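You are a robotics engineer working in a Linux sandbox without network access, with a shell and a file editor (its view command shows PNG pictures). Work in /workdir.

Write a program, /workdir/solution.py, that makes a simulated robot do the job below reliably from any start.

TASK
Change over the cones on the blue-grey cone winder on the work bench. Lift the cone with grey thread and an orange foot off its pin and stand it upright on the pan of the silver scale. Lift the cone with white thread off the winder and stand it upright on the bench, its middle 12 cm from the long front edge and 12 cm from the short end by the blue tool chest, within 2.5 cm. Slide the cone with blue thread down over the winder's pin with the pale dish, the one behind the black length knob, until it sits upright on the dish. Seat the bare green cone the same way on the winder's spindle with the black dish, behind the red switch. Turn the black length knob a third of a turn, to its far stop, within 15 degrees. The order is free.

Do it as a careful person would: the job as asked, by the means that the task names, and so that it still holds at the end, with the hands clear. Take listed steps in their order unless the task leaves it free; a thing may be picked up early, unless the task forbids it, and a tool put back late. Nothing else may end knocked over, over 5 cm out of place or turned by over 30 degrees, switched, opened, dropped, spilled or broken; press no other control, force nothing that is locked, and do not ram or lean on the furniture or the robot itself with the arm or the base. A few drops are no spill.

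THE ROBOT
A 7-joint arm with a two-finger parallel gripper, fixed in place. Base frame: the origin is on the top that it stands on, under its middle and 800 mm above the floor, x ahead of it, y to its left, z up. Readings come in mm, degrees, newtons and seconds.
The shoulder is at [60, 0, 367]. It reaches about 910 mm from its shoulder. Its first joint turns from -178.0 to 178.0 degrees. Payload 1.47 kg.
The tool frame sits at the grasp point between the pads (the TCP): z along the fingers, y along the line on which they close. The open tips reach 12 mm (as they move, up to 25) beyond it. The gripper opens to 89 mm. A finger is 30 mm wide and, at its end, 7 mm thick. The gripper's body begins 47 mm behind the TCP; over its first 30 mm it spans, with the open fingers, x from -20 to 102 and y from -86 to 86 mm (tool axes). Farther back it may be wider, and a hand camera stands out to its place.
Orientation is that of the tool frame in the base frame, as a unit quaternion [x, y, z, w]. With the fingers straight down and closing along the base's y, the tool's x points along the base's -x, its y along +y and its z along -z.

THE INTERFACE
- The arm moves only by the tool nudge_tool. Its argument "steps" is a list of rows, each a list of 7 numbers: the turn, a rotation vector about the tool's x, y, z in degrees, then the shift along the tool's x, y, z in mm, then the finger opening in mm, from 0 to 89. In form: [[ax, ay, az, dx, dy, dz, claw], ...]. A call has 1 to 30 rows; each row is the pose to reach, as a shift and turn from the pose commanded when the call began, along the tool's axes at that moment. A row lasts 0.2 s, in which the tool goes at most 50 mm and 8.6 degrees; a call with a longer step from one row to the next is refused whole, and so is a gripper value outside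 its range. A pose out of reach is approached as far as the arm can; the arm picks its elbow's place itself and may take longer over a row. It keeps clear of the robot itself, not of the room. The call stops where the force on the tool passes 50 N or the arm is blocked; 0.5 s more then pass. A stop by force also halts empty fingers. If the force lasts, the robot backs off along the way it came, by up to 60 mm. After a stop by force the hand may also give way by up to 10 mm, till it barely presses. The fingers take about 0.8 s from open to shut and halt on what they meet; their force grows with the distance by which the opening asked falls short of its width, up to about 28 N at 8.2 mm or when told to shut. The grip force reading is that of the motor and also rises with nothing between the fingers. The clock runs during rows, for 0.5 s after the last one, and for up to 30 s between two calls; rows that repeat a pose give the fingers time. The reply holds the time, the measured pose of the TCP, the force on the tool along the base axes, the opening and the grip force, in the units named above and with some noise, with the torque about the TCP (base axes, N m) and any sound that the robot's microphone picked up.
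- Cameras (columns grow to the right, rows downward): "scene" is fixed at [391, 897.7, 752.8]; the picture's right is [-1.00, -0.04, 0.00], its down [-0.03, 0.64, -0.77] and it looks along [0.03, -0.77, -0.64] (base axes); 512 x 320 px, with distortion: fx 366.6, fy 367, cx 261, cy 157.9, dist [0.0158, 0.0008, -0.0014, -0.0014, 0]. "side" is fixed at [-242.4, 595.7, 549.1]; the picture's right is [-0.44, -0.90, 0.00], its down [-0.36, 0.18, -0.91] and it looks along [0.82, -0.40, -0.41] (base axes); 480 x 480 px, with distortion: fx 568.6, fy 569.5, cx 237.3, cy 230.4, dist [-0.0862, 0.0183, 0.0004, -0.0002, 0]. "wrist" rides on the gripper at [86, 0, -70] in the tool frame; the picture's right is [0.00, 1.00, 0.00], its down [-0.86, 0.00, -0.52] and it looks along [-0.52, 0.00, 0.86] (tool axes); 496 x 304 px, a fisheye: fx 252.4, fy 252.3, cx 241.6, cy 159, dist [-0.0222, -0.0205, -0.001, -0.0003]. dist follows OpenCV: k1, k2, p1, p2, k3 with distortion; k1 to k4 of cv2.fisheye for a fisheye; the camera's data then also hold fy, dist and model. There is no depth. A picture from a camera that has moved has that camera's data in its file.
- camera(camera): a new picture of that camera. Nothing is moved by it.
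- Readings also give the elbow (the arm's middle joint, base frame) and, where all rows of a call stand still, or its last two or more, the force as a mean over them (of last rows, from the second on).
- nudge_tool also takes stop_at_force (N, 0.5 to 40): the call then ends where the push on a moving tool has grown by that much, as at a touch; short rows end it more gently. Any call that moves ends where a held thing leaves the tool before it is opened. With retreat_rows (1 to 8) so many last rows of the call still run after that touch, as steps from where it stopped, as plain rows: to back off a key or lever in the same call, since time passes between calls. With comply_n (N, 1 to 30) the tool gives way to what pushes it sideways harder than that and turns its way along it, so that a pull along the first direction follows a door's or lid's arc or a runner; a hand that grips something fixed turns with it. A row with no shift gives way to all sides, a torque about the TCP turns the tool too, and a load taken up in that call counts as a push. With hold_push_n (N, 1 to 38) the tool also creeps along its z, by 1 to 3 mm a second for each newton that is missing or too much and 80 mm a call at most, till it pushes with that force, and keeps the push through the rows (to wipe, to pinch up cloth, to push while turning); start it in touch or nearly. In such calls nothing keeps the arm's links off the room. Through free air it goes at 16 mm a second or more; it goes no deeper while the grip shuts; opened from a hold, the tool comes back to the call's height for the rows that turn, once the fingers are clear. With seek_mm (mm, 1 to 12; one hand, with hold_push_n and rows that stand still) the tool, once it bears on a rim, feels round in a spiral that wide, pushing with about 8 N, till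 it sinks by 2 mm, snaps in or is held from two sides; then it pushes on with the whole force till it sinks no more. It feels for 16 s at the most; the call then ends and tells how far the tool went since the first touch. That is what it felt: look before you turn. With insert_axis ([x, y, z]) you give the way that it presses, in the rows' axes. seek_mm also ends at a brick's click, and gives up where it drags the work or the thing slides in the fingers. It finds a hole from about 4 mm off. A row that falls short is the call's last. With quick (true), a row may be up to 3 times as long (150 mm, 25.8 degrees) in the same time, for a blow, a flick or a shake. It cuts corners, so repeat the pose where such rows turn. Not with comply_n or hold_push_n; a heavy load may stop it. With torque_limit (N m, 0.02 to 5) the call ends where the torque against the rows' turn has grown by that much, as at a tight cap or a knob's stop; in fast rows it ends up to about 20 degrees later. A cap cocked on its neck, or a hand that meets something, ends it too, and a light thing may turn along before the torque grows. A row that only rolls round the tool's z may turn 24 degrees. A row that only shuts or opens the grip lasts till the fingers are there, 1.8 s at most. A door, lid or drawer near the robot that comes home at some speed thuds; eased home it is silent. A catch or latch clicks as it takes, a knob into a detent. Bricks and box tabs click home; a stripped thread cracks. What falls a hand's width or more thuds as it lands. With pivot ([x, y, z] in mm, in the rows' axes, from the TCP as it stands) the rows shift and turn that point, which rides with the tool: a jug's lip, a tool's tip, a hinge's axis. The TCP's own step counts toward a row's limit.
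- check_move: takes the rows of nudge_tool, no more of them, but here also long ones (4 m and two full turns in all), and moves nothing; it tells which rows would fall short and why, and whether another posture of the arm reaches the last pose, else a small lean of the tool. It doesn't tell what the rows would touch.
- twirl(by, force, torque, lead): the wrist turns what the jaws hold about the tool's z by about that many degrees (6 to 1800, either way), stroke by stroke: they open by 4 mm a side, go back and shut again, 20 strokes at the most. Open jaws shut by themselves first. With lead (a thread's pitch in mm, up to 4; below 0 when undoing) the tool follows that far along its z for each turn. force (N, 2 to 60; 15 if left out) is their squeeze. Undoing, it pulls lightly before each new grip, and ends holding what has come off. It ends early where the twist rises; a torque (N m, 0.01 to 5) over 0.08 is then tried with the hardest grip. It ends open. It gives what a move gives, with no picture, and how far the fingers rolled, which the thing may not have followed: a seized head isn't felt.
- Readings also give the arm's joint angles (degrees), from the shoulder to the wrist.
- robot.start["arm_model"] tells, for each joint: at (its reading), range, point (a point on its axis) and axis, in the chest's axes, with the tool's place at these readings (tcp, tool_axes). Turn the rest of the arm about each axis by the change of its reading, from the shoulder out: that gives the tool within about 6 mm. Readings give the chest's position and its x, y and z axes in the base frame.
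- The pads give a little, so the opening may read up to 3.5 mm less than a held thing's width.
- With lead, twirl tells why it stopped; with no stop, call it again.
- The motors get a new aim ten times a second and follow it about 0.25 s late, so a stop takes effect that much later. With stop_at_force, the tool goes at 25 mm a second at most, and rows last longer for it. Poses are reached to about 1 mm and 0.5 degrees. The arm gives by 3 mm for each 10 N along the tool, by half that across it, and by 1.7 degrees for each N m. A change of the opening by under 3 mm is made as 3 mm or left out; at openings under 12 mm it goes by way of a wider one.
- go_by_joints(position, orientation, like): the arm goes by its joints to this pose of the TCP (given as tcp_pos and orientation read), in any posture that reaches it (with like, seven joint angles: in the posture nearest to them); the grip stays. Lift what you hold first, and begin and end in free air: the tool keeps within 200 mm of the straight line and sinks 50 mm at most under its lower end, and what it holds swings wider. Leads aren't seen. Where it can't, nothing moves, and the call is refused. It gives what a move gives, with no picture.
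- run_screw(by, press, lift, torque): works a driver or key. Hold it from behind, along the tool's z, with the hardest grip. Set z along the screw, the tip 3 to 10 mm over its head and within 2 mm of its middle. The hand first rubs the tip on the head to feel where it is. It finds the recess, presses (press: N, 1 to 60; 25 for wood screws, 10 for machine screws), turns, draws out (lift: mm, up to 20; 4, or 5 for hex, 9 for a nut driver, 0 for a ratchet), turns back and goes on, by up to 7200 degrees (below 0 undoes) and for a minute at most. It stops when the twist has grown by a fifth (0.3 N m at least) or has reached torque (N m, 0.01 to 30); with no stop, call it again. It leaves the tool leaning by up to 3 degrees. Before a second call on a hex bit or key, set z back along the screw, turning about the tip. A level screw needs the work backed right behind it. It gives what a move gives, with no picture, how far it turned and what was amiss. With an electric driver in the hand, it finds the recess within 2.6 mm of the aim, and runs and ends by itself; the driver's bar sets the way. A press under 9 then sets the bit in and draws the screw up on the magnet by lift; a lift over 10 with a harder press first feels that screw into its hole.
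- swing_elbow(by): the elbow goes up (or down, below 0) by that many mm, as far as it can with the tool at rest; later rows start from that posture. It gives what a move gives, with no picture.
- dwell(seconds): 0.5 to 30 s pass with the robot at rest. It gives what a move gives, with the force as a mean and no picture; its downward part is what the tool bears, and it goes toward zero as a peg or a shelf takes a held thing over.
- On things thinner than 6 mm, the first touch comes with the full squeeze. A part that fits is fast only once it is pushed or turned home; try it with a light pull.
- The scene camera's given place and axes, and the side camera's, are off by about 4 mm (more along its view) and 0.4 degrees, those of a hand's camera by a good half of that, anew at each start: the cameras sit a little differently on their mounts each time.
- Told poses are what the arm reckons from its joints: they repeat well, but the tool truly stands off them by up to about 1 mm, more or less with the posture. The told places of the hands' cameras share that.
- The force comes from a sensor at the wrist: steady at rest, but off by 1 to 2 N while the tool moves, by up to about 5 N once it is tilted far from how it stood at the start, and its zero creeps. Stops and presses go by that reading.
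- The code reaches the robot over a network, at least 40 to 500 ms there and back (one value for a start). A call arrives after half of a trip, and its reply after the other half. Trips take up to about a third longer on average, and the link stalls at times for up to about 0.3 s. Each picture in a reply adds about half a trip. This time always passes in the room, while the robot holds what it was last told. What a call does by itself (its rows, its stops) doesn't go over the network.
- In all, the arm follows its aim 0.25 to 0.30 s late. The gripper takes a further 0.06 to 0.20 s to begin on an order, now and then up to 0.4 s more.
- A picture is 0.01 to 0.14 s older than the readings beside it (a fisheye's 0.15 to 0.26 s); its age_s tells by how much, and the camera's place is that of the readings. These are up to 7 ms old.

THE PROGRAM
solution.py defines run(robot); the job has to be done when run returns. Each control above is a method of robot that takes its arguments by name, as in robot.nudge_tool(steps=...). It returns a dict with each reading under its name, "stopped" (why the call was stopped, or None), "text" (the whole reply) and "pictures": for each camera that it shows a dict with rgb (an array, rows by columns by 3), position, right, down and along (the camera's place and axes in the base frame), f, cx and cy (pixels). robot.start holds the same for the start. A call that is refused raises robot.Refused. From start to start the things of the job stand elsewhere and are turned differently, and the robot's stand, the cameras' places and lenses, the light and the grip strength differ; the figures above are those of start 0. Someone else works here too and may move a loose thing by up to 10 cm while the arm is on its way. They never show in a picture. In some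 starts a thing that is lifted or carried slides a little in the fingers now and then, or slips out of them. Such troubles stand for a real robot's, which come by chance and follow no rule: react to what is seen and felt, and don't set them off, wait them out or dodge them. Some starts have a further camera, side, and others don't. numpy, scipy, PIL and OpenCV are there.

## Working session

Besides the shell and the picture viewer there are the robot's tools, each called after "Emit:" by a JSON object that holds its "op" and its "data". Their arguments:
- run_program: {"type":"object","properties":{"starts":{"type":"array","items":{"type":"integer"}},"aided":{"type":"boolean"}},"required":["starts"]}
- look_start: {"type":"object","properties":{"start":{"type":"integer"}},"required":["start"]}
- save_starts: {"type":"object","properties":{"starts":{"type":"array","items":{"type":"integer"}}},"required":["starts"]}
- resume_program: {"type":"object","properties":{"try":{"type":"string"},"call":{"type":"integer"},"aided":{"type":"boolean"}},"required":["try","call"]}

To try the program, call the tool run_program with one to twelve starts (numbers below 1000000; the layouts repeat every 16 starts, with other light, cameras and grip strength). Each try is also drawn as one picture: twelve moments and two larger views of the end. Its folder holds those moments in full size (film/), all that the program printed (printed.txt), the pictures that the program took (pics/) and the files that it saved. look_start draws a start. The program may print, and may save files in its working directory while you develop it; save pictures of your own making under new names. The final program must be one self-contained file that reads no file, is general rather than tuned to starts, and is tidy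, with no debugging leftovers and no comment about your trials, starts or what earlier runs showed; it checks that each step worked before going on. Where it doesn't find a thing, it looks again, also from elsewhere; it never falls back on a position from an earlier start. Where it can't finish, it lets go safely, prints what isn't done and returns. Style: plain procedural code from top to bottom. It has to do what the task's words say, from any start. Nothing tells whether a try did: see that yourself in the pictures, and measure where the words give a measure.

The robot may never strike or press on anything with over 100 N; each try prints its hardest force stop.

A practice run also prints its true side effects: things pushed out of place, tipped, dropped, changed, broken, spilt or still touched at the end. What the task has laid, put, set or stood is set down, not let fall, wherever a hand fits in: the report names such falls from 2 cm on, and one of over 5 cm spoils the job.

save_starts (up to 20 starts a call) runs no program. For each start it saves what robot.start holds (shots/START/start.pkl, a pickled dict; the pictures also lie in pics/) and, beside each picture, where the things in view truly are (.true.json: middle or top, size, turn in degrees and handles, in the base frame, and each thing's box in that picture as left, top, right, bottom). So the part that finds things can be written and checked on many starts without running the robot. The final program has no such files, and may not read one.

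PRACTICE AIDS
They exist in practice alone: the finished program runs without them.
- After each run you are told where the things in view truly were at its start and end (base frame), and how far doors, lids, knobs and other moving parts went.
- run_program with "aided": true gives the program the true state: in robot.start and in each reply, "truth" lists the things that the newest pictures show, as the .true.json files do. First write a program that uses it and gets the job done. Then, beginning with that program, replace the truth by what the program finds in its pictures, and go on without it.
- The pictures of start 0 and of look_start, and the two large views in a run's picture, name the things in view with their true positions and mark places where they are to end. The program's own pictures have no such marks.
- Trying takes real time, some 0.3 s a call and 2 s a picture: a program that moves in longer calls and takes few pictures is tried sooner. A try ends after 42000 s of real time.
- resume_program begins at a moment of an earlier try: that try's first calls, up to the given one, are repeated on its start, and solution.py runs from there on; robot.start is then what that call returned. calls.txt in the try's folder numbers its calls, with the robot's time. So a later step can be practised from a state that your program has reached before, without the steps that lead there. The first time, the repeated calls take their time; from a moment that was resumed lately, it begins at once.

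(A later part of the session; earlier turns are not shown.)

View /workdir/pics/m.png

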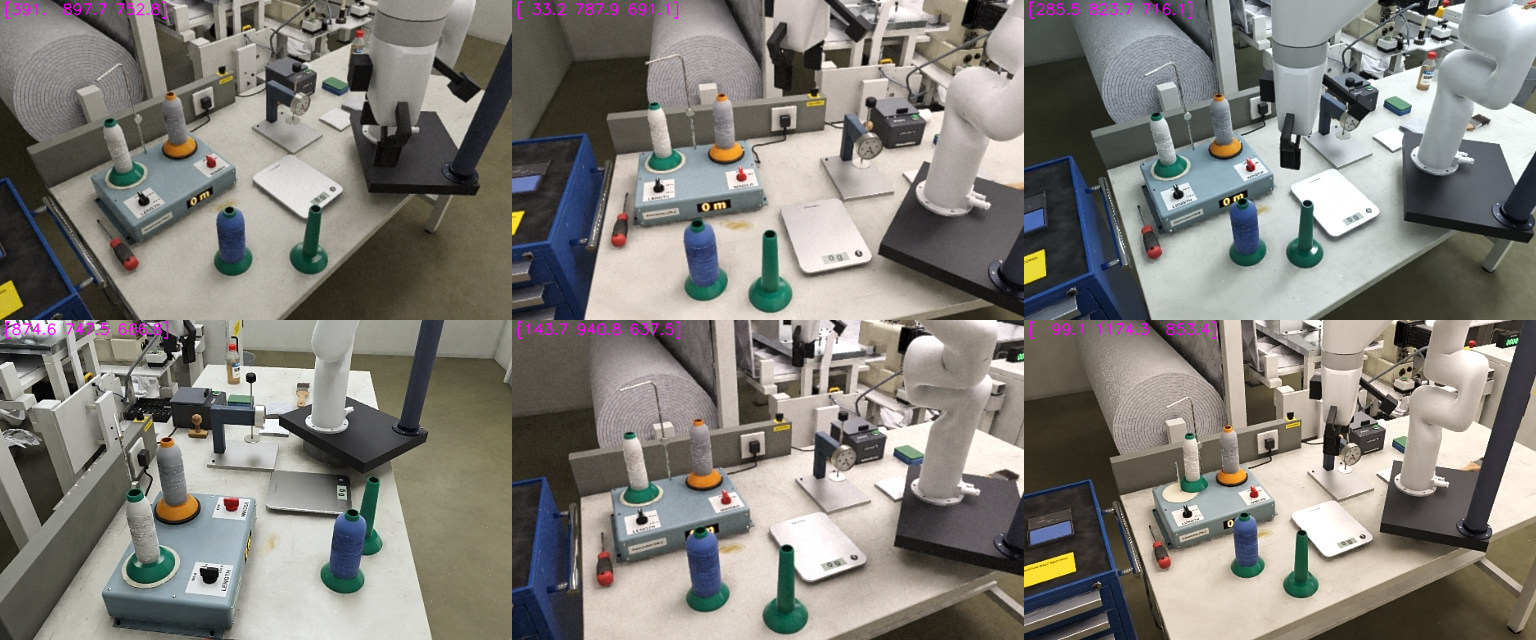

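```bash
cd /workdir && cat build.sh && wc -l src/*.py && cat src/a_head.py && cat src/b_vision.py
```

```text
#!/bin/bash
# build.sh [dev] [extra files]
cd /workdir
if [ "$1" = dev ]; then shift; cat src/[a-e]_*.py src/z_dev.py "$@" > solution.py; else cat src/[a-e]_*.py > solution.py; fi
python3 -c "import ast;ast.parse(open('solution.py').read())" && wc -l solution.py
  149 src/a_head.py
  457 src/b_vision.py
  318 src/c_arm.py
  605 src/d_task.py
   27 src/x_tip.py
   58 src/z_dev.py
 1614 total
"""Change over the cones on the cone winder and set its length knob.

Units are mm and degrees, in the robot's base frame. The winder's frame has its
origin on the bench under the spindle, x to the right as seen from the winder's
front, y to its back and z up. A cone's pose is the middle of the underside of
its foot and the unit vector from there to its top.
"""
import time
from itertools import product

import cv2
import numpy as np
from scipy.interpolate import interp1d
from scipy.ndimage import gaussian_filter1d, map_coordinates
from scipy.optimize import least_squares, minimize
from scipy.sparse.csgraph import dijkstra
from scipy.spatial.distance import cdist
from scipy.spatial.transform import Rotation, Slerp

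UP = np.array([0.0, 0.0, 1.0])

# The winder, in its own frame.
DECK_Z = 75.0
DECK_X, DECK_Y = (-240.0, 70.0), (-180.0, 62.0)
SPINDLE = (0.0, 0.0, 85.0)
PIN = (-170.0, 0.0, 79.0)
PIN_TOP, SPINDLE_TOP = 186.0, 191.0
GUIDE_POST, GUIDE_Z = (-85.0, 51.0), 360.0
TENSION_DISC = (-85.0, 44.0, 203.0)
KNOB, SWITCH = (-185.0, -120.0), (25.0, -120.0)
LABEL_HALF = 37.5
KNOB_TRAVEL = 120.0

# The scale, about its middle.
SCALE_HALF = (83.5, 108.5)
PAN = (0.0, 18.0, 18.0)
TARE_BUTTON = (54.0, -86.0)

# The cones: thread radius and the colours of foot and body.
CONE_HEIGHT, FOOT_RADIUS = 173.5, 47.0
RADIUS = {"grey": 26.0, "white": 21.5, "blue": 30.0, "green": 16.0}
COLOURS = {"grey": ("orange", "plain"), "green": ("green", "green"),
           "blue": ("green", "blue"), "white": ("green", "plain")}

# From the grasp point back to the arm's wrist.
WRIST_LENGTH = 247.0

# Pictures are older than the readings beside them, so the arm has to be at rest for this many seconds.
SETTLING_TIME = 0.3

# The job.
ORDER = ("grey", "white", "green", "blue", "knob")
EDGE_DISTANCE = 120.0
TOLERANCE = {"grey": 22.0, "green": 18.0, "white": 15.0, "blue": 18.0, "knob": 9.0}
MOST_TRIES = 10

# The part of the bench over which the tool travels, in the winder's frame.
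WORK_X, WORK_Y = (-250.0, 220.0), (-460.0, 10.0)

# Places of the tool from which its camera overlooks the bench: x, y, z and yaw in the winder's frame.
MAIN_VIEWS = [(-30, -400, 380, 150), (130, -380, 400, 90), (170, -300, 380, 120), (-60, -190, 340, 95)]
SPARE_VIEWS = [(-120, -330, 400, 130), (200, -170, 400, 100), (-150, -200, 380, 120), (170, -450, 420, 120)]

# The way off the pin, under its thread guide: how far the foot is drawn toward the hand,
# its height over the dish, and the lean of the cone's top toward the hand.
PIN_WAY = [(0, 80, 0), (9, 116, 10), (24, 126, 10), (90, 128, 10)]
PIN_YAWS = (115, 120, 110, 105)

# Grips on a fallen cone, with the hand's camera on the side of its top or of its foot: the pitch that
# the hand would have with the cone upright, the height on the cone, and a penalty. In the grips of the
# last row the hand would point upward, so they only serve to lay the cone in a better place.
LYING_GRIPS = [(190, 95, 0), (190, 120, 2), (175, 85, 1), (175, 105, 2), (160, 85, 6), (160, 110, 7), (145, 110, 10),
               (-10, 124, 3), (5, 118, 4), (20, 100, 7), (35, 100, 9), (50, 115, 11),
               (205, 95, 22), (205, 125, 23), (220, 105, 24), (-25, 95, 22), (-25, 125, 23), (-40, 105, 24)]

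state = {}


class Trouble(Exception):
    """A step did not work out."""


# ---------------------------------------------------------------- geometry

def unit(v):
    return np.asarray(v, float) / np.linalg.norm(v)


def rotation(vector):
    return cv2.Rodrigues(np.asarray(vector, float))[0]


def rotation_vector(matrix):
    return Rotation.from_matrix(matrix).as_rotvec()


def spin(degrees):
    return rotation(np.radians(degrees) * UP)


def heading(vector):
    return np.degrees(np.arctan2(vector[1], vector[0]))


def angle_between(a, b):
    return np.degrees(np.arccos(np.clip(unit(a) @ unit(b), -1, 1)))


def turn_onto(a, b):
    """The smallest rotation that takes the unit vector a to b."""
    normal = np.cross(a, b)
    return rotation(normal / (np.linalg.norm(normal) + 1e-12) * np.radians(angle_between(a, b)))


def across(axis):
    """Two unit vectors square to the axis and to each other."""
    first = unit(np.cross(axis, [0.6, 0.5, 0.62]))
    return first, np.cross(axis, first)


def level(vector):
    return unit([vector[0], vector[1], 0.0])


def flat_distance(a, b):
    return float(np.hypot(a[0] - b[0], a[1] - b[1]))


def placed(pose, points):
    """Points of a thing that stands on the bench at pose (x, y, yaw), in the base frame."""
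    return np.asarray(points, float) @ spin(pose[2]).T + [pose[0], pose[1], 0.0]


def local(pose, points):
    return (np.asarray(points, float) - [pose[0], pose[1], 0.0]) @ spin(pose[2])


def on_winder(*point):
    return placed(state["winder"], point)


def climb(score, start, steps):
    """The nearest peak of a score, searched with first steps of these sizes: its place and its height."""
    steps = np.asarray(steps, float)
    fit = minimize(lambda x: -score(start + x * steps), np.zeros(len(steps)), method="Nelder-Mead",
                   options={"initial_simplex": np.vstack([np.zeros(len(steps)), np.eye(len(steps))]),
                            "xatol": 0.06, "fatol": np.inf, "maxfev": 50 * len(steps)})
    return start + fit.x * steps, -fit.fun


# ---------------------------------------------------------------- pictures

def camera_pose(pic, mount=None):
    """Place and axes of the camera; the hand's camera is corrected for how it sits on its mount."""
    axes = np.array([pic["right"], pic["down"], pic["along"]], float)
    eye = np.array(pic["position"], float)
    if not pic["on_hand"]:
        return eye, axes
    mount = state["mount"] if mount is None else mount
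    return eye + mount[:3] @ axes, rotation(np.radians(mount[3:])) @ axes


def project(pic, points, mount=None):
    eye, axes = camera_pose(pic, mount)
    x, y, z = np.moveaxis((points - eye) @ axes.T, -1, 0)
    k = pic.get("dist", np.zeros(5))
    if pic.get("model") == "fisheye":
        r = np.hypot(x, y) + 1e-9
        t = np.minimum(np.arctan2(r, z), 1.4)
        s = t * (1 + t**2 * (k[0] + t**2 * (k[1] + t**2 * (k[2] + t**2 * k[3])))) / r
        u, v = x * s, y * s
    else:
        depth = np.maximum(z, 0.7 * np.hypot(x, y) + 1e-9)
        x, y = x / depth, y / depth
        r2 = x * x + y * y
        s = 1 + r2 * (k[0] + r2 * (k[1] + r2 * k[4]))
        u = x * s + 2 * k[2] * x * y + k[3] * (r2 + 2 * x * x)
        v = y * s + 2 * k[3] * x * y + k[2] * (r2 + 2 * y * y)
    return np.stack([pic["cx"] + pic["f"] * u, pic["cy"] + pic.get("fy", pic["f"]) * v], -1)


def sample(image, uv, outside=0.0):
    return map_coordinates(image, [uv[..., 1], uv[..., 0]], order=1, cval=outside)


def in_view(pic, uv):
    return sample(pic["open"], uv) > 0.9


def colour_evidence(core, strength):
    """+1 inside a coloured patch, -1 outside, passing through 0 on its very edge."""
    core = cv2.morphologyEx(core.astype(np.float32), cv2.MORPH_OPEN, np.ones((2, 2)), anchor=(0, 0))
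    weight = cv2.blur(core, (5, 5))
    full = cv2.blur(core * strength, (5, 5)) / np.maximum(weight, 1e-3)
    share = np.where(weight > 0.02, strength / np.maximum(full, 5), 0)
    return np.clip(3 * share - 1.5, -1, 1).astype(np.float32)


def prepare(raw, camera):
    """Add to a picture its white-balanced channels and the evidence for each colour."""
    pic = dict(raw, on_hand=camera == "wrist")
    rgb = np.asarray(raw["rgb"], np.float32)
    low, high = rgb.min(2), rgb.max(2)
    pale = (high - low < 0.2 * high) & (low > 70) & (high < 250)
    if pale.sum() > 500:
        cast = np.median(rgb[pale] / rgb[pale].mean(1, keepdims=True), 0)
        rgb = rgb / (cast / np.array([1.03, 1.0, 0.97])).astype(np.float32)
    r, g, b = cv2.split(rgb)
    pic["channels"] = (r, g, b)
    pic["grey"] = (r + g + b) / 3
    pic["green"] = colour_evidence((g > 1.45 * r + 6) & (g > 1.05 * b), np.minimum(g - r, 4 * (g - 0.9 * b)))
    pic["orange"] = colour_evidence((g > 1.6 * b + 10) & (r > 1.28 * g) & (r < 2.6 * g), r - b)
    pic["blue"] = colour_evidence((b > 1.3 * g + 4) & (b > 1.35 * r) & (r > 0.6 * g), b - g)
    pic["red"] = colour_evidence((r > 1.9 * g + 15) & (g < 1.5 * b + 12), r - g)
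    coloured = np.maximum.reduce([pic["green"], pic["orange"], pic["blue"]])
    pic["plain"] = -np.maximum(coloured, 0)
    hidden = np.zeros(r.shape, np.uint8)
    if pic["on_hand"]:
        v, u = np.indices(r.shape)
        fingers = (v > pic["cy"] + 0.08 * pic["f"]) & (high < 60) & (high - low < 14) & (coloured < 0)
        hidden = cv2.morphologyEx(fingers.astype(np.uint8), cv2.MORPH_OPEN, np.ones((7, 7)))
        hidden = cv2.dilate(hidden, np.ones((3, 3)))
        hidden[np.hypot(u - pic["cx"], v - pic["cy"]) > pic["f"]] = 1
    pic["open"] = 1 - hidden.astype(np.float32)
    for name in ("green", "orange", "blue", "plain"):
        pic[name] = pic[name] * pic["open"]
    return pic


def plane_grid(centre, half, step, z):
    x, y = np.meshgrid(*[np.arange(c - half, c + half, step) for c in centre[:2]])
    return np.stack([x, y, np.full(x.shape, float(z))], -1)


def blob_places(pic, image, grid, least, count):
    """The places on a level grid where a picture-sized score peaks."""
    seen = cv2.GaussianBlur(sample(image, project(pic, grid)).astype(np.float32), (0, 0), 1.5)
    peaks = (seen >= cv2.dilate(seen, np.ones((9, 9)))) & (seen > least)
    return grid[peaks][np.argsort(-seen[peaks])[:count]]


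def square_outline(centre, half, inset, z, step):
    """Points along the four sides of a rectangle, with their outward normals."""
    points, normals = [], []
    for i in (0, 1):
        for sign in (-1, 1):
            for t in np.arange(inset - half[1 - i], half[1 - i] - inset + 0.1, step):
                offset = np.zeros(3)
                offset[i], offset[1 - i] = sign * half[i], t
                points.append(offset + [centre[0], centre[1], z])
                normals.append(sign * np.eye(3)[i])
    return np.array(points), np.array(normals)


def edge_offsets(pic, image, points, normals, reach, least):
    """How far along each normal the picture steps from light to dark; nan where it does not."""
    steps = np.linspace(-reach, reach, 41)
    uv = project(pic, points[:, None] + steps[:, None] * normals[:, None])
    drop = -gaussian_filter1d(sample(image, uv), 1.5, axis=1, order=1, mode="nearest")
    weight = np.maximum(drop - 0.6 * drop.max(1, keepdims=True), 0)
    weight *= np.abs(np.arange(41) - drop.argmax(1)[:, None]) < 8
    offsets = weight @ steps / (weight.sum(1) + 1e-9)
    good = in_view(pic, uv).all(1) & (np.maximum(drop, 0).sum(1) > least) & (np.abs(offsets) < 0.8 * reach)
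    return np.where(good, offsets, np.nan)


# ---------------------------------------------------------------- winder, scale and bench

def winder_pattern():
    """Sample points on the front of the winder's deck and the colours that they have."""
    x, y = [a.ravel() for a in np.meshgrid(np.arange(-232.0, 66, 6), np.arange(-172.0, -66, 6))]
    points = np.stack([x, y, np.full(x.shape, DECK_Z)], -1)
    colours = np.tile([125.0, 150.0, 160.0], (len(x), 1))
    for (cx, cy), colour in ((KNOB, (20, 20, 20)), (SWITCH, (200, 30, 35))):
        colours[np.maximum(np.abs(x - cx), np.abs(y - cy)) < LABEL_HALF] = 220
        knob = np.hypot(x - cx, y - cy) < 14
        colours[knob] = colour
        points[knob, 2] = 87
    return points, colours


def winder_match(pic, poses):
    points, colours = winder_pattern()
    uv = project(pic, np.array([placed(pose, points) for pose in poses]))
    seen = np.stack([sample(channel, uv) for channel in pic["channels"]], -1)
    mix = np.array([[0.33, 0.33, 0.33], [1.5, -0.75, -0.75]]).T
    seen, colours = seen @ mix, colours @ mix
    shown = in_view(pic, uv)[..., None]
    count = shown.sum(1, keepdims=True) + 1e-6
    seen = (seen - (seen * shown).sum(1, keepdims=True) / count) * shown
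    colours = colours - colours.mean(0)
    return (seen * colours).sum((1, 2)) / np.sqrt((seen**2).sum((1, 2)) * (colours**2).sum() + 1e-6)


def spot_winder(pics):
    """The winder's pose from its red switch and the two labels, or None."""
    best, best_pose = 0.55, None
    for pic in pics:
        for red in blob_places(pic, np.maximum(pic["red"], 0), plane_grid((0, 0), 1100, 5, 88), 0.25, 6):
            poses = [(*(red - spin(yaw) @ [*SWITCH, 0])[:2], yaw) for yaw in range(-180, 180, 3)]
            start = np.array(poses[np.argmax(winder_match(pic, poses))])
            pose, match = climb(lambda pose: winder_match(pic, [pose])[0], start, [5, 5, 2])
            if match > best:
                best, best_pose = match, pose
    return best_pose


def measure_winder(pics):
    """Fit the winder's pose and the hand camera's seat on its mount to the edges of the labels."""
    outlines = [square_outline(centre, (LABEL_HALF, LABEL_HALF), 5, DECK_Z, 3) for centre in (KNOB, SWITCH)]
    points, normals = [np.vstack(part) for part in zip(*outlines)]
    spread = np.array([2.5, 2.5, 2.5, 0.25, 0.25, 0.25])
    for reach in (9.0, 5.0, 4.0):
        pose, found = state["winder"], []
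        for pic in pics:
            p, n = placed(pose, points), normals @ spin(pose[2]).T
            offsets = edge_offsets(pic, pic["channels"][0], p, n, reach, 35)
            good = np.isfinite(offsets)
            if good.sum() > 40:
                uv = project(pic, p + np.nan_to_num(offsets)[:, None] * n)
                along = project(pic, p + np.cross(UP, n)) - project(pic, p)
                square = along[:, ::-1] * [1, -1] / np.linalg.norm(along, axis=1, keepdims=True)
                found.append((pic, points[good], normals[good], uv[good], square[good]))
        if not found:
            return False

        def misses(x):
            shifts = x[10:].reshape(-1, 3)
            pixels = [((project(pic, placed(x[:3], p + x[9] * n) + shift, x[3:9]) - uv) * square).sum(1)
                      for (pic, p, n, uv, square), shift in zip(found, shifts)]
            pixels = np.concatenate(pixels)
            return np.r_[pixels / (1 + (pixels / 0.7)**2)**0.45, x[3:9] / spread, x[9:] / 0.6]

        fit = least_squares(misses, np.r_[pose, state["mount"], np.zeros(1 + 3 * len(found))], max_nfev=15)
        state["winder"], state["mount"] = fit.x[:3], fit.x[3:9]
    return np.mean(np.abs(fit.fun) < 0.4) > 0.6


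def read_knob(pic):
    """How far the length knob is turned, clockwise from pointing to the winder's back; or None."""
    ring = np.arange(20) * np.pi / 10
    base = [(13 * np.cos(t), 13 * np.sin(t), z) for t in ring for z in (DECK_Z, 86)]
    wing = [(x, y, z) for x in (-4.5, 4.5) for y in (-11, 19) for z in (86, 101)]
    mark = [(x, y, 101) for x in (-1.2, 1.2) for y in (9, 19)]
    middle, side = project(pic, np.array([on_winder(*KNOB, 88), on_winder(KNOB[0] + 10, KNOB[1], 88)]))
    zoom = 25 / np.linalg.norm(side - middle)
    window = cv2.warpAffine(pic["grey"], np.c_[zoom * np.eye(2), 85 - zoom * middle], (170, 170))
    angles, scores = np.arange(-30, 330, 2), []
    for angle in angles:
        drawn = np.ones((140, 140), np.float32)
        for part, shade in ((base, 0), (wing, 0), (mark, 1)):
            uv = project(pic, placed(state["winder"], placed((*KNOB, -angle), part)))
            hull = cv2.convexHull(np.round(((uv - middle) * zoom + 70) * 16).astype(np.int32))
            cv2.fillConvexPoly(drawn, hull, shade, shift=4)
        scores.append(cv2.matchTemplate(window, cv2.GaussianBlur(drawn, (0, 0), 1.5), cv2.TM_CCOEFF_NORMED).max())
    return float(angles[np.argmax(scores)]) if max(scores) > 0.7 else None


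def scale_match(pic, poses):
    """How much of the scale's outline shows as an edge at each pose."""
    points, normals = square_outline((0, 0), SCALE_HALF, 18, PAN[2], 9)
    offsets = np.array([-3.0, 0.0, 3.0])[:, None, None] * normals + points
    uv = project(pic, np.array([placed(pose, offsets) for pose in poses]))
    inner, middle, outer = np.moveaxis(sample(pic["grey"], uv), 1, 0)
    contrast = np.maximum(np.abs(inner - outer), np.maximum(inner, outer) - middle)
    return (np.tanh(contrast / 25) * in_view(pic, uv).all(1)).mean(1)


def scale_fits(pic):
    """Poses, with their match, at which a picture shows the scale's dark tare button, outline and display."""
    spots = cv2.morphologyEx(pic["grey"], cv2.MORPH_BLACKHAT, np.ones((17, 17))) * pic["open"]
    grid = plane_grid(pic["position"], 600, 3, PAN[2])
    display = np.array([(x, y, PAN[2]) for x in range(-24, 25, 4) for y in range(-92, -75, 4)], float)
    pan = np.array([(x, y, PAN[2]) for x in range(-70, 71, 14) for y in (-65, -55, -45, 60, 70, 80)], float)
    fits = []
    for spot in blob_places(pic, spots, grid, 35, 60):
        poses = [(*(spot - spin(yaw) @ [*TARE_BUTTON, 0])[:2], yaw) for yaw in range(-180, 180, 2)]
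        scores = scale_match(pic, poses)
        if scores.max() > 0.55:
            pose, match = climb(lambda pose: scale_match(pic, [pose])[0], np.array(poses[scores.argmax()]), [2, 2, 1])
            digits, metal = [sample(spots, project(pic, placed(pose, part))) for part in (display, pan)]
            if np.percentile(digits, 90) > 25 and np.median(metal) < 6 and np.percentile(metal, 85) < 32:
                fits.append((pose, match))
    return fits


def find_scale(pics):
    """The scale's pose as the best of these pictures shows it; or None."""
    fits = [(pose, match) for pic in pics for pose, match in scale_fits(pic)
            if match > 0.7 and support_height([*pose[:2], 0]) < DECK_Z]
    return max(fits, key=lambda fit: fit[1])[0] if fits else None


def find_bench_edge(pic, outward, span):
    """The bench's edge that faces the given way from the winder, as (normal, distance), or None."""
    distances = np.arange(200.0, 900.0, 2.0)
    best = (0.0, None, None)
    for yaw in np.arange(-12, 12.1, 1.0):
        normal = spin(state["winder"][2] + yaw) @ outward
        line = on_winder(0, 0, 0) + np.linspace(*span, 40)[:, None] * np.cross(UP, normal)
        uv = project(pic, line + distances[:, None, None] * normal)
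        grey = np.where(in_view(pic, uv), sample(pic["grey"], uv), np.nan)
        step = np.nan_to_num((grey[:-4] - grey[4:]) / (grey[:-4] + 1))
        bench = np.nan_to_num(grey[:-4]) > 0.55 * np.percentile(pic["grey"], 90)
        support = (np.clip(step, 0, 0.5) * bench).mean(1)
        strong = np.flatnonzero(support > 0.25)
        if len(strong):
            i = strong[0] + np.argmax(support[strong[0]:strong[0] + 6])
            if support[i] > best[0]:
                best = (support[i], line + distances[i + 2] * normal, normal)
    _, points, normal = best
    if points is None:
        return None
    offsets = edge_offsets(pic, pic["grey"], points, np.tile(normal, (len(points), 1)), 10.0, 40)
    good = np.isfinite(offsets)
    if good.sum() < 15:
        return None
    edge = (points + offsets[:, None] * normal)[good, :2].astype(np.float32)
    dx, dy, x, y = cv2.fitLine(edge, cv2.DIST_L1, 0, 0.01, 0.01).ravel()
    fitted = np.array([-dy, dx, 0.0]) * np.sign(np.array([-dy, dx, 0.0]) @ normal)
    return fitted, fitted @ [x, y, 0.0]


# ---------------------------------------------------------------- cones

BORE, PLASTIC, BODY = 0, 1, 2


def cone_pieces(kind):
    """The cone as convex pieces: the rings (height, radius) of each and the part that it belongs to."""
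    r = RADIUS[kind]
    heights = (26.5, 55, 84, 113, 143)
    if kind == "green":
        rings = [(h, 18.7 - 0.033 * h) for h in (*heights, 153, 164)]
    else:
        rings = [(h, r + 0.7 - 0.009 * h) for h in heights] + [(153, 0.87 * r), (164, 14.3)]
    foot, tip = [(1, 46.0), (24, 31.3), (28, 19.0)], [(164, 13.3), (CONE_HEIGHT, 13.0)]
    return [(foot, PLASTIC), *[(rings[i:i + 2], BODY) for i in range(4)], (rings[4:], BODY), (tip, PLASTIC)]


def cone_outlines(pic, kind, foot, axis):
    """The pieces' points in the picture with their parts, the farthest piece first."""
    angles = np.arange(28)[:, None] * np.pi / 14
    first, second = across(axis)
    circle = np.cos(angles) * first + np.sin(angles) * second
    eye_height = (camera_pose(pic)[0] - foot) @ axis
    pieces = sorted(cone_pieces(kind), key=lambda piece: min(eye_height - piece[0][0][0],
                                                             piece[0][-1][0] - eye_height))
    if eye_height > CONE_HEIGHT:
        pieces.append(([(CONE_HEIGHT, 11.5)], BORE))
    rings = np.array([ring for piece, _ in pieces for ring in piece])
    uv = project(pic, foot + rings[:, :1, None] * axis + rings[:, 1:, None] * circle)
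    groups = np.split(uv, np.cumsum([len(piece) for piece, _ in pieces])[:-1])
    return [(group.reshape(-1, 2), part) for group, (_, part) in zip(groups, pieces)]


def cone_window(pic, kind, foot, axis):
    """The part of the picture round a cone, resampled to a handy size."""
    uv = np.vstack([points for points, _ in cone_outlines(pic, kind, foot, axis)])
    margin = 8 + 0.15 * np.ptp(uv, axis=0).max()
    low = np.maximum(uv.min(0) - margin, -30)
    high = np.minimum(uv.max(0) + margin, np.array(pic["grey"].shape[::-1]) + 30)
    if (high - low).min() < 10:
        return None
    zoom = min(3.0, 330 / np.sqrt(np.prod(high - low)))
    warp = np.c_[zoom * np.eye(2), -zoom * low]
    size = tuple(int(n) for n in (high - low) * zoom)
    return pic, low, zoom, [cv2.warpAffine(pic[name], warp, size) for name in (*COLOURS[kind], "open")]


def cone_evidence(windows, kind, foot, axis):
    """For the plastic and the body of a drawn cone: the colour evidence under it and its area in view, in pixels."""
    sums = np.zeros(4)
    for pic, low, zoom, (plastic, body, shown) in windows:
        drawn = np.zeros(shown.shape, np.uint8)
        for uv, part in cone_outlines(pic, kind, foot, axis):
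            hull = cv2.convexHull(np.round((uv - low) * zoom * 16).astype(np.int32))
            cv2.fillConvexPoly(drawn, hull, part, shift=4)
        first, second = drawn == PLASTIC, drawn == BODY
        sums += np.array([plastic[first].sum(), body[second].sum(), shown[first].sum(), shown[second].sum()]) / zoom**2
    return sums[:2], sums[2:]


def fit_cone(pics, kind, foot, axis, shifts, turns=()):
    """Shift and turn a cone, along and about the given directions, till it covers its colours.

    Returns its foot, its axis and how well it matches, from -1 to 1.
    """
    moves = np.array([np.r_[3 * s, 0, 0, 0] for s in shifts] + [np.r_[0, 0, 0, 0.03 * t] for t in turns])

    def moved(x):
        step = x @ moves
        return foot + step[:3], rotation(step[3:]) @ axis

    for size in (2.0, 0.6):
        windows = [w for w in (cone_window(pic, kind, foot, axis) for pic in pics) if w]
        x, _ = climb(lambda x: cone_evidence(windows, kind, *moved(x))[0].sum(),
                     np.zeros(len(moves)), np.full(len(moves), size))
        foot, axis = moved(x)
    evidence, area = cone_evidence(windows, kind, foot, axis)
    plastic, body = evidence / (area + 20)
    if COLOURS[kind][1] == "plain":
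        return foot, axis, min(evidence.sum() / (area[0] + 40), 1.2 + 3 * body)
    return foot, axis, min(evidence.sum() / (area.sum() + 40), plastic + 0.2, body + 0.2)


def support_height(points):
    """The height of what a cone stands on at these places: bench, scale, deck or dish."""
    points = np.asarray(points, float)
    x, y, _ = np.moveaxis(local(state["winder"], points), -1, 0)
    z = np.where((DECK_X[0] < x) & (x < DECK_X[1]) & (DECK_Y[0] < y) & (y < DECK_Y[1]), DECK_Z, 0.0)
    for seat in (PIN, SPINDLE):
        z = np.where(np.hypot(x - seat[0], y - seat[1]) < 55, seat[2], z)
    if state["scale"] is not None:
        z = np.where((np.abs(local(state["scale"], points)[..., :2]) < SCALE_HALF).all(-1), PAN[2], z)
    return z


def is_lying(axis):
    return axis[2] < 0.8


def cone_guesses(pics, kind, centre, reach):
    """The likeliest few poses, standing or lying, from the colours at a few points of each."""
    foot_colour, body_colour = COLOURS[kind]
    r = RADIUS[kind]
    probes = [(8, 37, 1.0), (8, -37, 1.0), (14, 0, 0.5), (8, 58, -0.5), (8, -58, -0.5), (-22, 0, -0.2), (169, 0, 0.7)]
    body = [(60, 0), (90, 0.6 * r), (90, -0.6 * r), (120, 0), (145, 0)]
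    heights, sides = np.array([p[:2] for p in probes] + body).T
    weights = np.array([p[2] for p in probes])
    slope = np.arctan((FOOT_RADIUS - r) / 145)
    ways = np.radians(np.arange(0, 360, 10))
    lying = np.c_[np.cos(ways) * np.cos(slope), np.sin(ways) * np.cos(slope), np.full(len(ways), -np.sin(slope))]
    places = plane_grid(centre, reach, 10, 0).reshape(-1, 3)
    places[:, 2] = support_height(places)
    guesses = []
    for axes, lift in ((UP[None], 0.0), (lying, 46.0)):
        feet = places + lift * UP
        feet = feet[np.any([sample(cv2.dilate(pic[foot_colour], np.ones((15, 15))), project(pic, feet)) > 0.5
                            for pic in pics], axis=0)]
        feet, axes = np.repeat(feet, len(axes), 0), np.tile(axes, (len(feet), 1))
        scores = np.zeros(len(feet))
        for pic in pics:
            side = np.cross(axes, feet - camera_pose(pic)[0])
            side /= np.linalg.norm(side, axis=1, keepdims=True) + 1e-9
            uv = project(pic, feet[:, None] + heights[:, None] * axes[:, None] + sides[:, None] * side[:, None])
            scores += sample(pic[foot_colour], uv[:, :len(probes)]) @ weights
            scores += 0.6 * sample(pic[body_colour], uv[:, len(probes):]).sum(1)
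        for _ in range(5):
            if len(scores) and scores.max() > 1.0:
                i = np.argmax(scores)
                guesses.append((feet[i], axes[i]))
                scores[(np.linalg.norm(feet - feet[i], axis=1) < 35) & (axes @ axes[i] > 0.8)] = 0
    return guesses


def rest_cone(pics, kind, foot, axis):
    """Fit a cone that stands or lies on a level top near the given pose."""
    if is_lying(axis):
        return fit_cone(pics, kind, foot, axis, np.eye(3)[:2], [UP])
    for _ in range(2):
        height = support_height(foot)
        foot, axis, match = fit_cone(pics, kind, np.r_[foot[:2], height], UP, np.eye(3)[:2])
        if support_height(foot) == height:
            break
    return foot, axis, match


def shows_cone(pic, foot, axis):
    """Whether the picture takes in the cone's foot and most of its length."""
    seen = in_view(pic, project(pic, foot + np.linspace(10, 160, 6)[:, None] * axis))
    return seen[0] and seen.sum() >= 4


def without_cones(pic, kinds):
    """The picture with these cones blanked out."""
    keep = np.ones(pic["open"].shape, np.uint8)
    for kind in kinds:
        foot, axis = state["cones"][kind]
        if angle_between(foot + 85 * axis - pic["position"], pic["along"]) < 70:
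            for uv, _ in cone_outlines(pic, kind, foot, axis):
                cv2.fillConvexPoly(keep, cv2.convexHull(np.round(uv).astype(np.int32)), 0)
    keep = cv2.erode(keep, np.ones((3, 3)))
    return dict(pic, **{name: pic[name] * keep for name in ("green", "orange", "blue", "plain", "open")})


def lowest_point(kind, foot, axis):
    return min(foot[2] - FOOT_RADIUS * np.hypot(*axis[:2]), (foot + 145 * axis)[2] - RADIUS[kind])


def find_cone(pics, kind, centre, reach):
    """The cone's pose as these pictures show it, within reach of the centre; or None."""
    masked = [without_cones(pic, set(state["cones"]) - state["unsure"] - {kind}) for pic in pics]

    def ranked(fits):
        fits = [fit for fit in fits if fit[2] > 0.3 and any(shows_cone(pic, *fit[:2]) for pic in pics)]
        return sorted(fits, key=lambda fit: -fit[2])

    fits = ranked([rest_cone(masked, kind, *state["cones"][kind])] if kind in state["cones"] else [])
    if not fits or fits[0][2] < 0.72:
        fits = ranked(fits + [rest_cone(masked, kind, *guess) for guess in cone_guesses(masked, kind, centre, reach)])
    for foot, axis, match in fits[:1 if fits and fits[0][2] > 0.72 else 3]:
        foot, axis, match = fit_cone(masked, kind, foot, axis, np.eye(3), across(axis))
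        if min(support_height(foot), DECK_Z) - 6 < lowest_point(kind, foot, axis) < SPINDLE_TOP:
            fits = ranked(fits + [(foot, axis, match - 0.04)])
    return fits[0][:2] if fits and fits[0][2] > 0.58 else None
```

```bash
cd /workdir && cat src/c_arm.py
```

```text
# ---------------------------------------------------------------- the arm and the room round it

def tool_axes(yaw, pitch):
    """The tool's axes, as columns, when it points along this heading and this far below level."""
    along = spin(yaw) @ [np.cos(np.radians(pitch)), 0, -np.sin(np.radians(pitch))]
    side = spin(yaw)[:, 1]
    return np.column_stack([np.cross(side, along), side, along])


def tool_yaw(R):
    return heading(np.cross(R[:, 1], UP))


def from_shoulder(point):
    return np.asarray(point) - state["shoulder"]


def overhead(place, yaw):
    """The tool's axes when it points down at a place with this heading, leaning outward if it is a long reach."""
    stretch = max(0, flat_distance(place, state["shoulder"]) - 710)
    return rotation(np.cross(level(from_shoulder(place)), UP) * stretch / WRIST_LENGTH) @ tool_axes(yaw, 90)


def wrist_angles(p, R):
    """The heading from the shoulder to the wrist at a pose, and how far the hand is rolled from the middle of its range."""
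    azimuth = heading(from_shoulder(p - WRIST_LENGTH * R[:, 2]))
    return azimuth, (azimuth - tool_yaw(R)) % 360 - 180


def arm_pose(joints):
    """The tool's place and axes at these joint angles, then each joint's place and axis."""
    model = state["arm"]
    turn, shift, points, axes = np.eye(3), state["chest"], [], []
    for angle, zero, point, axis in zip(joints, model["at"], np.array(model["point"]), np.array(model["axis"])):
        points.append(turn @ point + shift)
        axes.append(turn @ axis)
        step = rotation(axis * np.radians(angle - zero))
        turn, shift = turn @ step, shift + turn @ (point - step @ point)
    return turn @ model["tcp"] + shift, turn @ np.array(model["tool_axes"]).T, np.array(points), np.array(axes)


def solve_arm(p, R, joints, rounds, settling=0):
    """Joint angles near the given ones that bring the tool to a pose, and by how much they miss it.

    In the first, settling rounds the elbow is drawn upward and the joints away from their limits.
    """
    low, high = np.array(state["arm"]["range"]).T
    joints = np.array(joints, float)
    for count in range(rounds):
        place, axes, points, hinges = arm_pose(joints)
        miss = np.r_[p - place, 300 * rotation_vector(R @ axes.T)]
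        jacobian = np.vstack([np.cross(hinges, place - points).T, 300 * hinges.T])
        inverse = jacobian.T @ np.linalg.inv(jacobian @ jacobian.T + (4 + 0.05 * miss @ miss) * np.eye(6))
        pull = 0.5 * (np.maximum(low + 20 - joints, 0) - np.maximum(joints - high + 20, 0))
        pull[2] -= 0.3 * joints[2]
        step = np.degrees(inverse @ miss) + (count < settling) * (pull - inverse @ jacobian @ pull)
        joints = np.clip(joints + step * min(1, 23 / (np.abs(step).max() + 1e-9)), low + 2, high - 2)
    return joints, np.linalg.norm(miss)


def usual_posture(p, R):
    """Joint angles for a pose with the elbow up; None if they would be cramped or at full stretch."""
    azimuth, roll = wrist_angles(p, R)
    joints, miss = solve_arm(p, R, [azimuth, 0, 0, 90, 0, 70, np.clip(roll, -165, 165)], 40, 24)
    return joints if miss < 1 and joints[3] > 35 and joints[5] > 15 and abs(joints[6]) < 167 else None


def rod(a, b, radius, step=6):
    """A row of balls (x, y, z, radius) from a to b."""
    count = int(np.linalg.norm(b - a) / step) + 2
    return np.c_[np.linspace(a, b, count), np.full(count, radius)]


def cone_balls(kind, foot, axis):
    angles = np.arange(14)[:, None] * np.pi / 7
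    first, second = across(axis)
    rim = foot + 9 * axis + 37 * (np.cos(angles) * first + np.sin(angles) * second)
    r = RADIUS[kind]
    return np.vstack([np.c_[rim, np.full(14, 10.0)], rod(foot + 32 * axis, foot + (162 - r) * axis, r, 12),
                      [[*(foot + 158 * axis), 14]]])


def slab(pose, xs, ys, top):
    """A layer of balls under a level top."""
    x, y = np.meshgrid(*[np.linspace(a + 10, b - 10, int((b - a) / 20)) for a, b in (xs, ys)])
    return np.c_[placed(pose, np.c_[x.ravel(), y.ravel(), np.full(x.size, top - 11)]), np.full(x.size, 12.0)]


def obstacles(but=None):
    """The winder, the scale and the cones as balls."""
    guide = on_winder(*GUIDE_POST, GUIDE_Z)
    balls = [slab(state["winder"], DECK_X, DECK_Y, top) for top in (DECK_Z, DECK_Z / 2)]
    balls += [rod(on_winder(*GUIDE_POST, DECK_Z), guide, 3), rod(guide, on_winder(*PIN[:2], GUIDE_Z), 3),
              rod(on_winder(*PIN), on_winder(*PIN[:2], PIN_TOP - 3), 3),
              rod(on_winder(*SPINDLE), on_winder(*SPINDLE[:2], SPINDLE_TOP - 10), 10),
              [[*on_winder(*TENSION_DISC), 12], [*on_winder(*KNOB, 86), 22], [*on_winder(*SWITCH, 86), 22]]]
    if state["scale"] is not None:
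        balls.append(slab(state["scale"], *[(-half, half) for half in SCALE_HALF], PAN[2]))
    return np.vstack(balls + [cone_balls(kind, *pose) for kind, pose in state["cones"].items() if kind != but])


def ball_gap(these, those):
    return (cdist(these[:, :3], those[:, :3]) - these[:, 3:] - those[:, 3]).min()


def hand_boxes(opening):
    """The gripper, its camera and its fingers as boxes in the tool's frame: centres and half sizes."""
    inner = opening / 2
    tip = np.sqrt(55**2 - (inner - 9)**2) - 30
    boxes = [(-21, 21, -52, 52, -75, -47), (-28, 28, -54, 54, -115, -75), (-38, 38, -56, 56, -185, -115),
             (-44, 44, -44, 44, -290, -185), (-58, -30, -18, 18, -123, -84), (70, 105, -14, 14, -101, -66),
             (30, 75, -6, 6, -133, -90)]
    for half, thick, root, end in ((15, 7, 40, 0), (8, 12, 46, 6), (9, 27, 66, 44), (9, 42, 105, 62)):
        boxes += [(-half, half, inner, inner + thick, tip - root, tip - end),
                  (-half, half, -inner - thick, -inner, tip - root, tip - end)]
    boxes = np.array(boxes, float)
    return (boxes[:, ::2] + boxes[:, 1::2]) / 2, (boxes[:, 1::2] - boxes[:, ::2]) / 2


def hand_gap(p, R, opening, balls):
    """The least distance from the hand at this pose to the balls and to the bench."""
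    centres, halves = hand_boxes(opening)
    bench = (p[2] + centres @ R[2] - halves @ np.abs(R[2])).min()
    points = (balls[:, :3] - p) @ R
    near = (np.abs(points - [25, 0, -130]) < [150, 160, 230]).all(1)
    beyond = np.abs(points[near, None] - centres) - halves
    gaps = np.linalg.norm(np.maximum(beyond, 0), axis=2) + np.minimum(beyond.max(2), 0) - balls[near, 3:]
    return min(bench, gaps.min(initial=50))


def arm_gap(joints, balls):
    points = arm_pose(joints)[2]
    links = np.vstack([rod(points[3], points[5], 50, 30), rod(points[5], points[6], 52, 30)])
    return min(ball_gap(links, balls), (links[:, 2] - links[:, 3]).min())


def held_pose(p, R):
    """The foot and axis of the held cone when the tool is at this pose."""
    pitch = np.radians(state["held"]["pitch"])
    return p + R @ state["held"]["foot"], -R @ [np.cos(pitch), 0, np.sin(pitch)]


def poses_along(path, step, turn):
    """Evenly spaced poses from the present one along a path, at most so many mm and degrees apart."""
    places = np.array([state["p"]] + [p for p, _ in path])
    turns = Rotation.from_matrix([state["R"]] + [R for _, R in path])
    lengths = np.maximum(np.linalg.norm(np.diff(places, axis=0), axis=1) / step,
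                         np.degrees((turns[:-1].inv() * turns[1:]).magnitude()) / turn)
    marks = np.r_[0, np.cumsum(lengths + 1e-6)]
    stops = np.linspace(0, marks[-1], int(marks[-1]) + 2)[1:]
    return list(zip(interp1d(marks, places, axis=0)(stops), Slerp(marks, turns)(stops).as_matrix()))


def pose_gap(p, R, balls):
    """How near the hand and what it holds come to anything at this pose."""
    if not state["held"]:
        return hand_gap(p, R, max(state["width"], state["claw"]), balls)
    load = cone_balls(state["held"]["kind"], *held_pose(p, R))
    return min(hand_gap(p, R, state["width"], balls), ball_gap(load, balls), (load[:, 2] - load[:, 3]).min())


def keeps_clear(path, balls, margin):
    """Whether a path keeps this margin from everything, save where it leaves or nears a tighter place."""
    gaps = np.array([pose_gap(p, R, balls) for p, R in [(state["p"], state["R"])] + poses_along(path, 12, 6)])
    ramp = 1.5 * np.arange(len(gaps)) - 3
    return np.all(gaps >= np.minimum(margin, np.minimum(gaps[0] + ramp, gaps[-1] + ramp[::-1])))


def arm_follows(path, balls):
    """Whether the arm can follow a path from its present posture, with its links clear."""
    joints = state["joints"]
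    for p, R in poses_along(path, 20, 5):
        joints, miss = solve_arm(p, R, joints, 5)
        if miss > 5 or abs(joints[6]) > 172 or abs(joints[2]) > 80 or joints[5] < -20 or arm_gap(joints, balls) < 0:
            return False
    return True


def route_cost(p, R, balls):
    """What a millimetre of way costs here: more near things, off the bench, at a stretch or with a load held high."""
    x, y, _ = local(state["winder"], p)
    reach = np.linalg.norm(from_shoulder(p - WRIST_LENGTH * R[:, 2]))
    astray = max(0, WORK_X[0] - x, x - WORK_X[1], WORK_Y[0] - y, y - WORK_Y[1], 290 - reach, reach - 690)
    cost = 1 + (astray / 15)**2 + (max(35 - pose_gap(p, R, balls), 0) / 5)**2
    if state["held"]:
        foot = held_pose(p, R)[0]
        cost += max(foot[2] - support_height(foot), 0) / 70
    return cost


def turning(p, R):
    """The turn about the upright, in degrees, and the tilt that lead to a pose without passing the wrist's end stop."""
    azimuth, roll = wrist_angles(p, R)
    old_azimuth, old_roll = wrist_angles(state["p"], state["R"])
    old_roll += 360 * round((state["joints"][6] - old_roll) / 360)
    yaw = azimuth - old_azimuth - roll + old_roll
    return yaw, rotation_vector(state["R"].T @ spin(-yaw) @ R)


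def turned(yaw, tilt, share):
    return spin(share * yaw) @ state["R"] @ rotation(share * tilt)


def cheapest_route(p, yaw, tilt, balls):
    """The cheapest path through a lattice of poses round the straight way, smoothed."""
    p0, angle = state["p"], np.hypot(yaw, np.degrees(np.linalg.norm(tilt)))
    count = 2 + int(max(flat_distance(p0, p) / 50, angle / 23))
    nodes = list(product(range(count + 1), range(-4, 5), range(-6, 8)))
    strides = np.array([np.r_[p - p0, 1] / count, np.r_[35 * spin(heading(p - p0))[:, 1], 0], np.r_[30 * UP, 0]])
    points = np.r_[p0, 0] + nodes @ strides
    costs = np.array([route_cost(point[:3], turned(yaw, tilt, point[3]), balls) if 0 < point[2] < 540 else 1e4
                      for point in points])
    scaled = points * [1, 1, 1, 1 + 3.5 * angle]
    weights = (cdist(nodes, nodes, "chebyshev") == 1) * cdist(scaled, scaled) * (costs + costs[:, None])
    _, onward = dijkstra(weights, indices=nodes.index((count, 0, 0)), return_predecessors=True)
    chain = [nodes.index((0, 0, 0))]
    while onward[chain[-1]] >= 0:
        chain.append(onward[chain[-1]])
    points = points[chain]
    points[1:-1] = (points[:-2] + 2 * points[1:-1] + points[2:]) / 4
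    return [(point[:3], turned(yaw, tilt, point[3])) for point in points[1:]]


def plan_route(p, R):
    """A path to a pose that keeps clear of everything; or None."""
    balls, (yaw, tilt) = obstacles(), turning(p, R)
    path = [(state["p"] + share * (p - state["p"]), turned(yaw, tilt, share)) for share in (0.25, 0.5, 0.75, 1)]
    if (state["held"] and flat_distance(p, state["p"]) > 120) or not keeps_clear(path, balls, 32):
        path = cheapest_route(p, yaw, tilt, balls)
    return path if keeps_clear(path, balls, 5) and arm_follows(path, balls) else None


# ---------------------------------------------------------------- orders to the robot

def note(reply):
    state["p"] = np.array(reply["tcp_pos"], float)
    state["R"] = Rotation.from_quat(reply["orientation"]).as_matrix()
    state["joints"], state["width"] = reply["joint angles"], reply["gripper_width"]


def command(control, **arguments):
    """Give an order that moves the arm. Returns why it stopped, or None."""
    try:
        reply = control(**arguments)
    except state["robot"].Refused as refusal:
        raise Trouble(f"the robot refused a move ({refusal})")
    note(reply)
    if state["held"] and (state["width"] < 15 or "left the tool" in (reply["stopped"] or "")):
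        kind, foot = state["held"]["kind"], held_pose(state["p"], state["R"])[0]
        state["cones"][kind] = np.r_[foot[:2], support_height(foot)], UP
        state["held"] = None
        state["unsure"].add(kind)
        raise Trouble(f"the {kind} cone slipped out of the fingers")
    return reply["stopped"]


def move(path, step=30, turn=6, **guard):
    """Take the tool through these poses. Returns whether it got to the last without being stopped."""
    poses = poses_along(path, step, turn)
    for first in range(0, len(poses), 30):
        p0, R0 = state["p"], state["R"]
        rows = [[*np.degrees(rotation_vector(R0.T @ R)), *((p - p0) @ R0), state["claw"]]
                for p, R in poses[first:first + 30]]
        if command(state["robot"].nudge_tool, steps=np.round(rows, 3).tolist(), **guard):
            return False
    return True


def go(path, step=30, **guard):
    if not move(path, step, **guard):
        raise Trouble("the arm was stopped on its way")


def set_fingers(opening):
    state["claw"] = float(opening)
    move([(state["p"], state["R"])])


def aloft(p):
    """A place high over everything, within easy reach, near p."""
    radius = np.hypot(p[0], p[1])
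    return np.r_[p[:2] * np.clip(radius, 330, 540) / radius, 450.0]


def swing_over(p, R):
    """Rise, then go by the joints till the tool hangs straight down high over a pose."""
    move([(np.r_[state["p"][:2], max(state["p"][2], 320)], state["R"])])
    move([(aloft(state["p"]), tool_axes(tool_yaw(state["R"]), 90))])
    if state["p"][2] < 310:
        raise Trouble("the arm could not rise")
    roll = np.clip(wrist_angles(p, R)[1], -155, 155)
    p, R = aloft(p), tool_axes(heading(from_shoulder(aloft(p))) - roll - 180, 90)
    if command(state["robot"].go_by_joints, position=p.tolist(), like=usual_posture(p, R).tolist(),
               orientation=Rotation.from_matrix(R).as_quat().tolist()):
        raise Trouble("the arm was stopped on its way")


def travel(p, R):
    """Bring the tool through free air to a pose, with the elbow raised first if it has wandered to one side."""
    if pose_gap(p, R, obstacles()) < -3:
        raise Trouble("there is no room for the hand")
    if abs(state["joints"][2]) > 28 and np.linalg.norm(p - state["p"]) > 25:
        command(state["robot"].swing_elbow, by=150)
    path = plan_route(p, R)
    if path is None:
        swing_over(p, R)
        path = plan_route(p, R)
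    if path is None:
        raise Trouble("there is no clear way for the hand")
    go(path, step=38)


def look(camera="wrist"):
    """A picture, taken once the arm has settled."""
    time.sleep(SETTLING_TIME)
    return prepare(state["robot"].camera(camera=camera)["pictures"][camera], camera)
```

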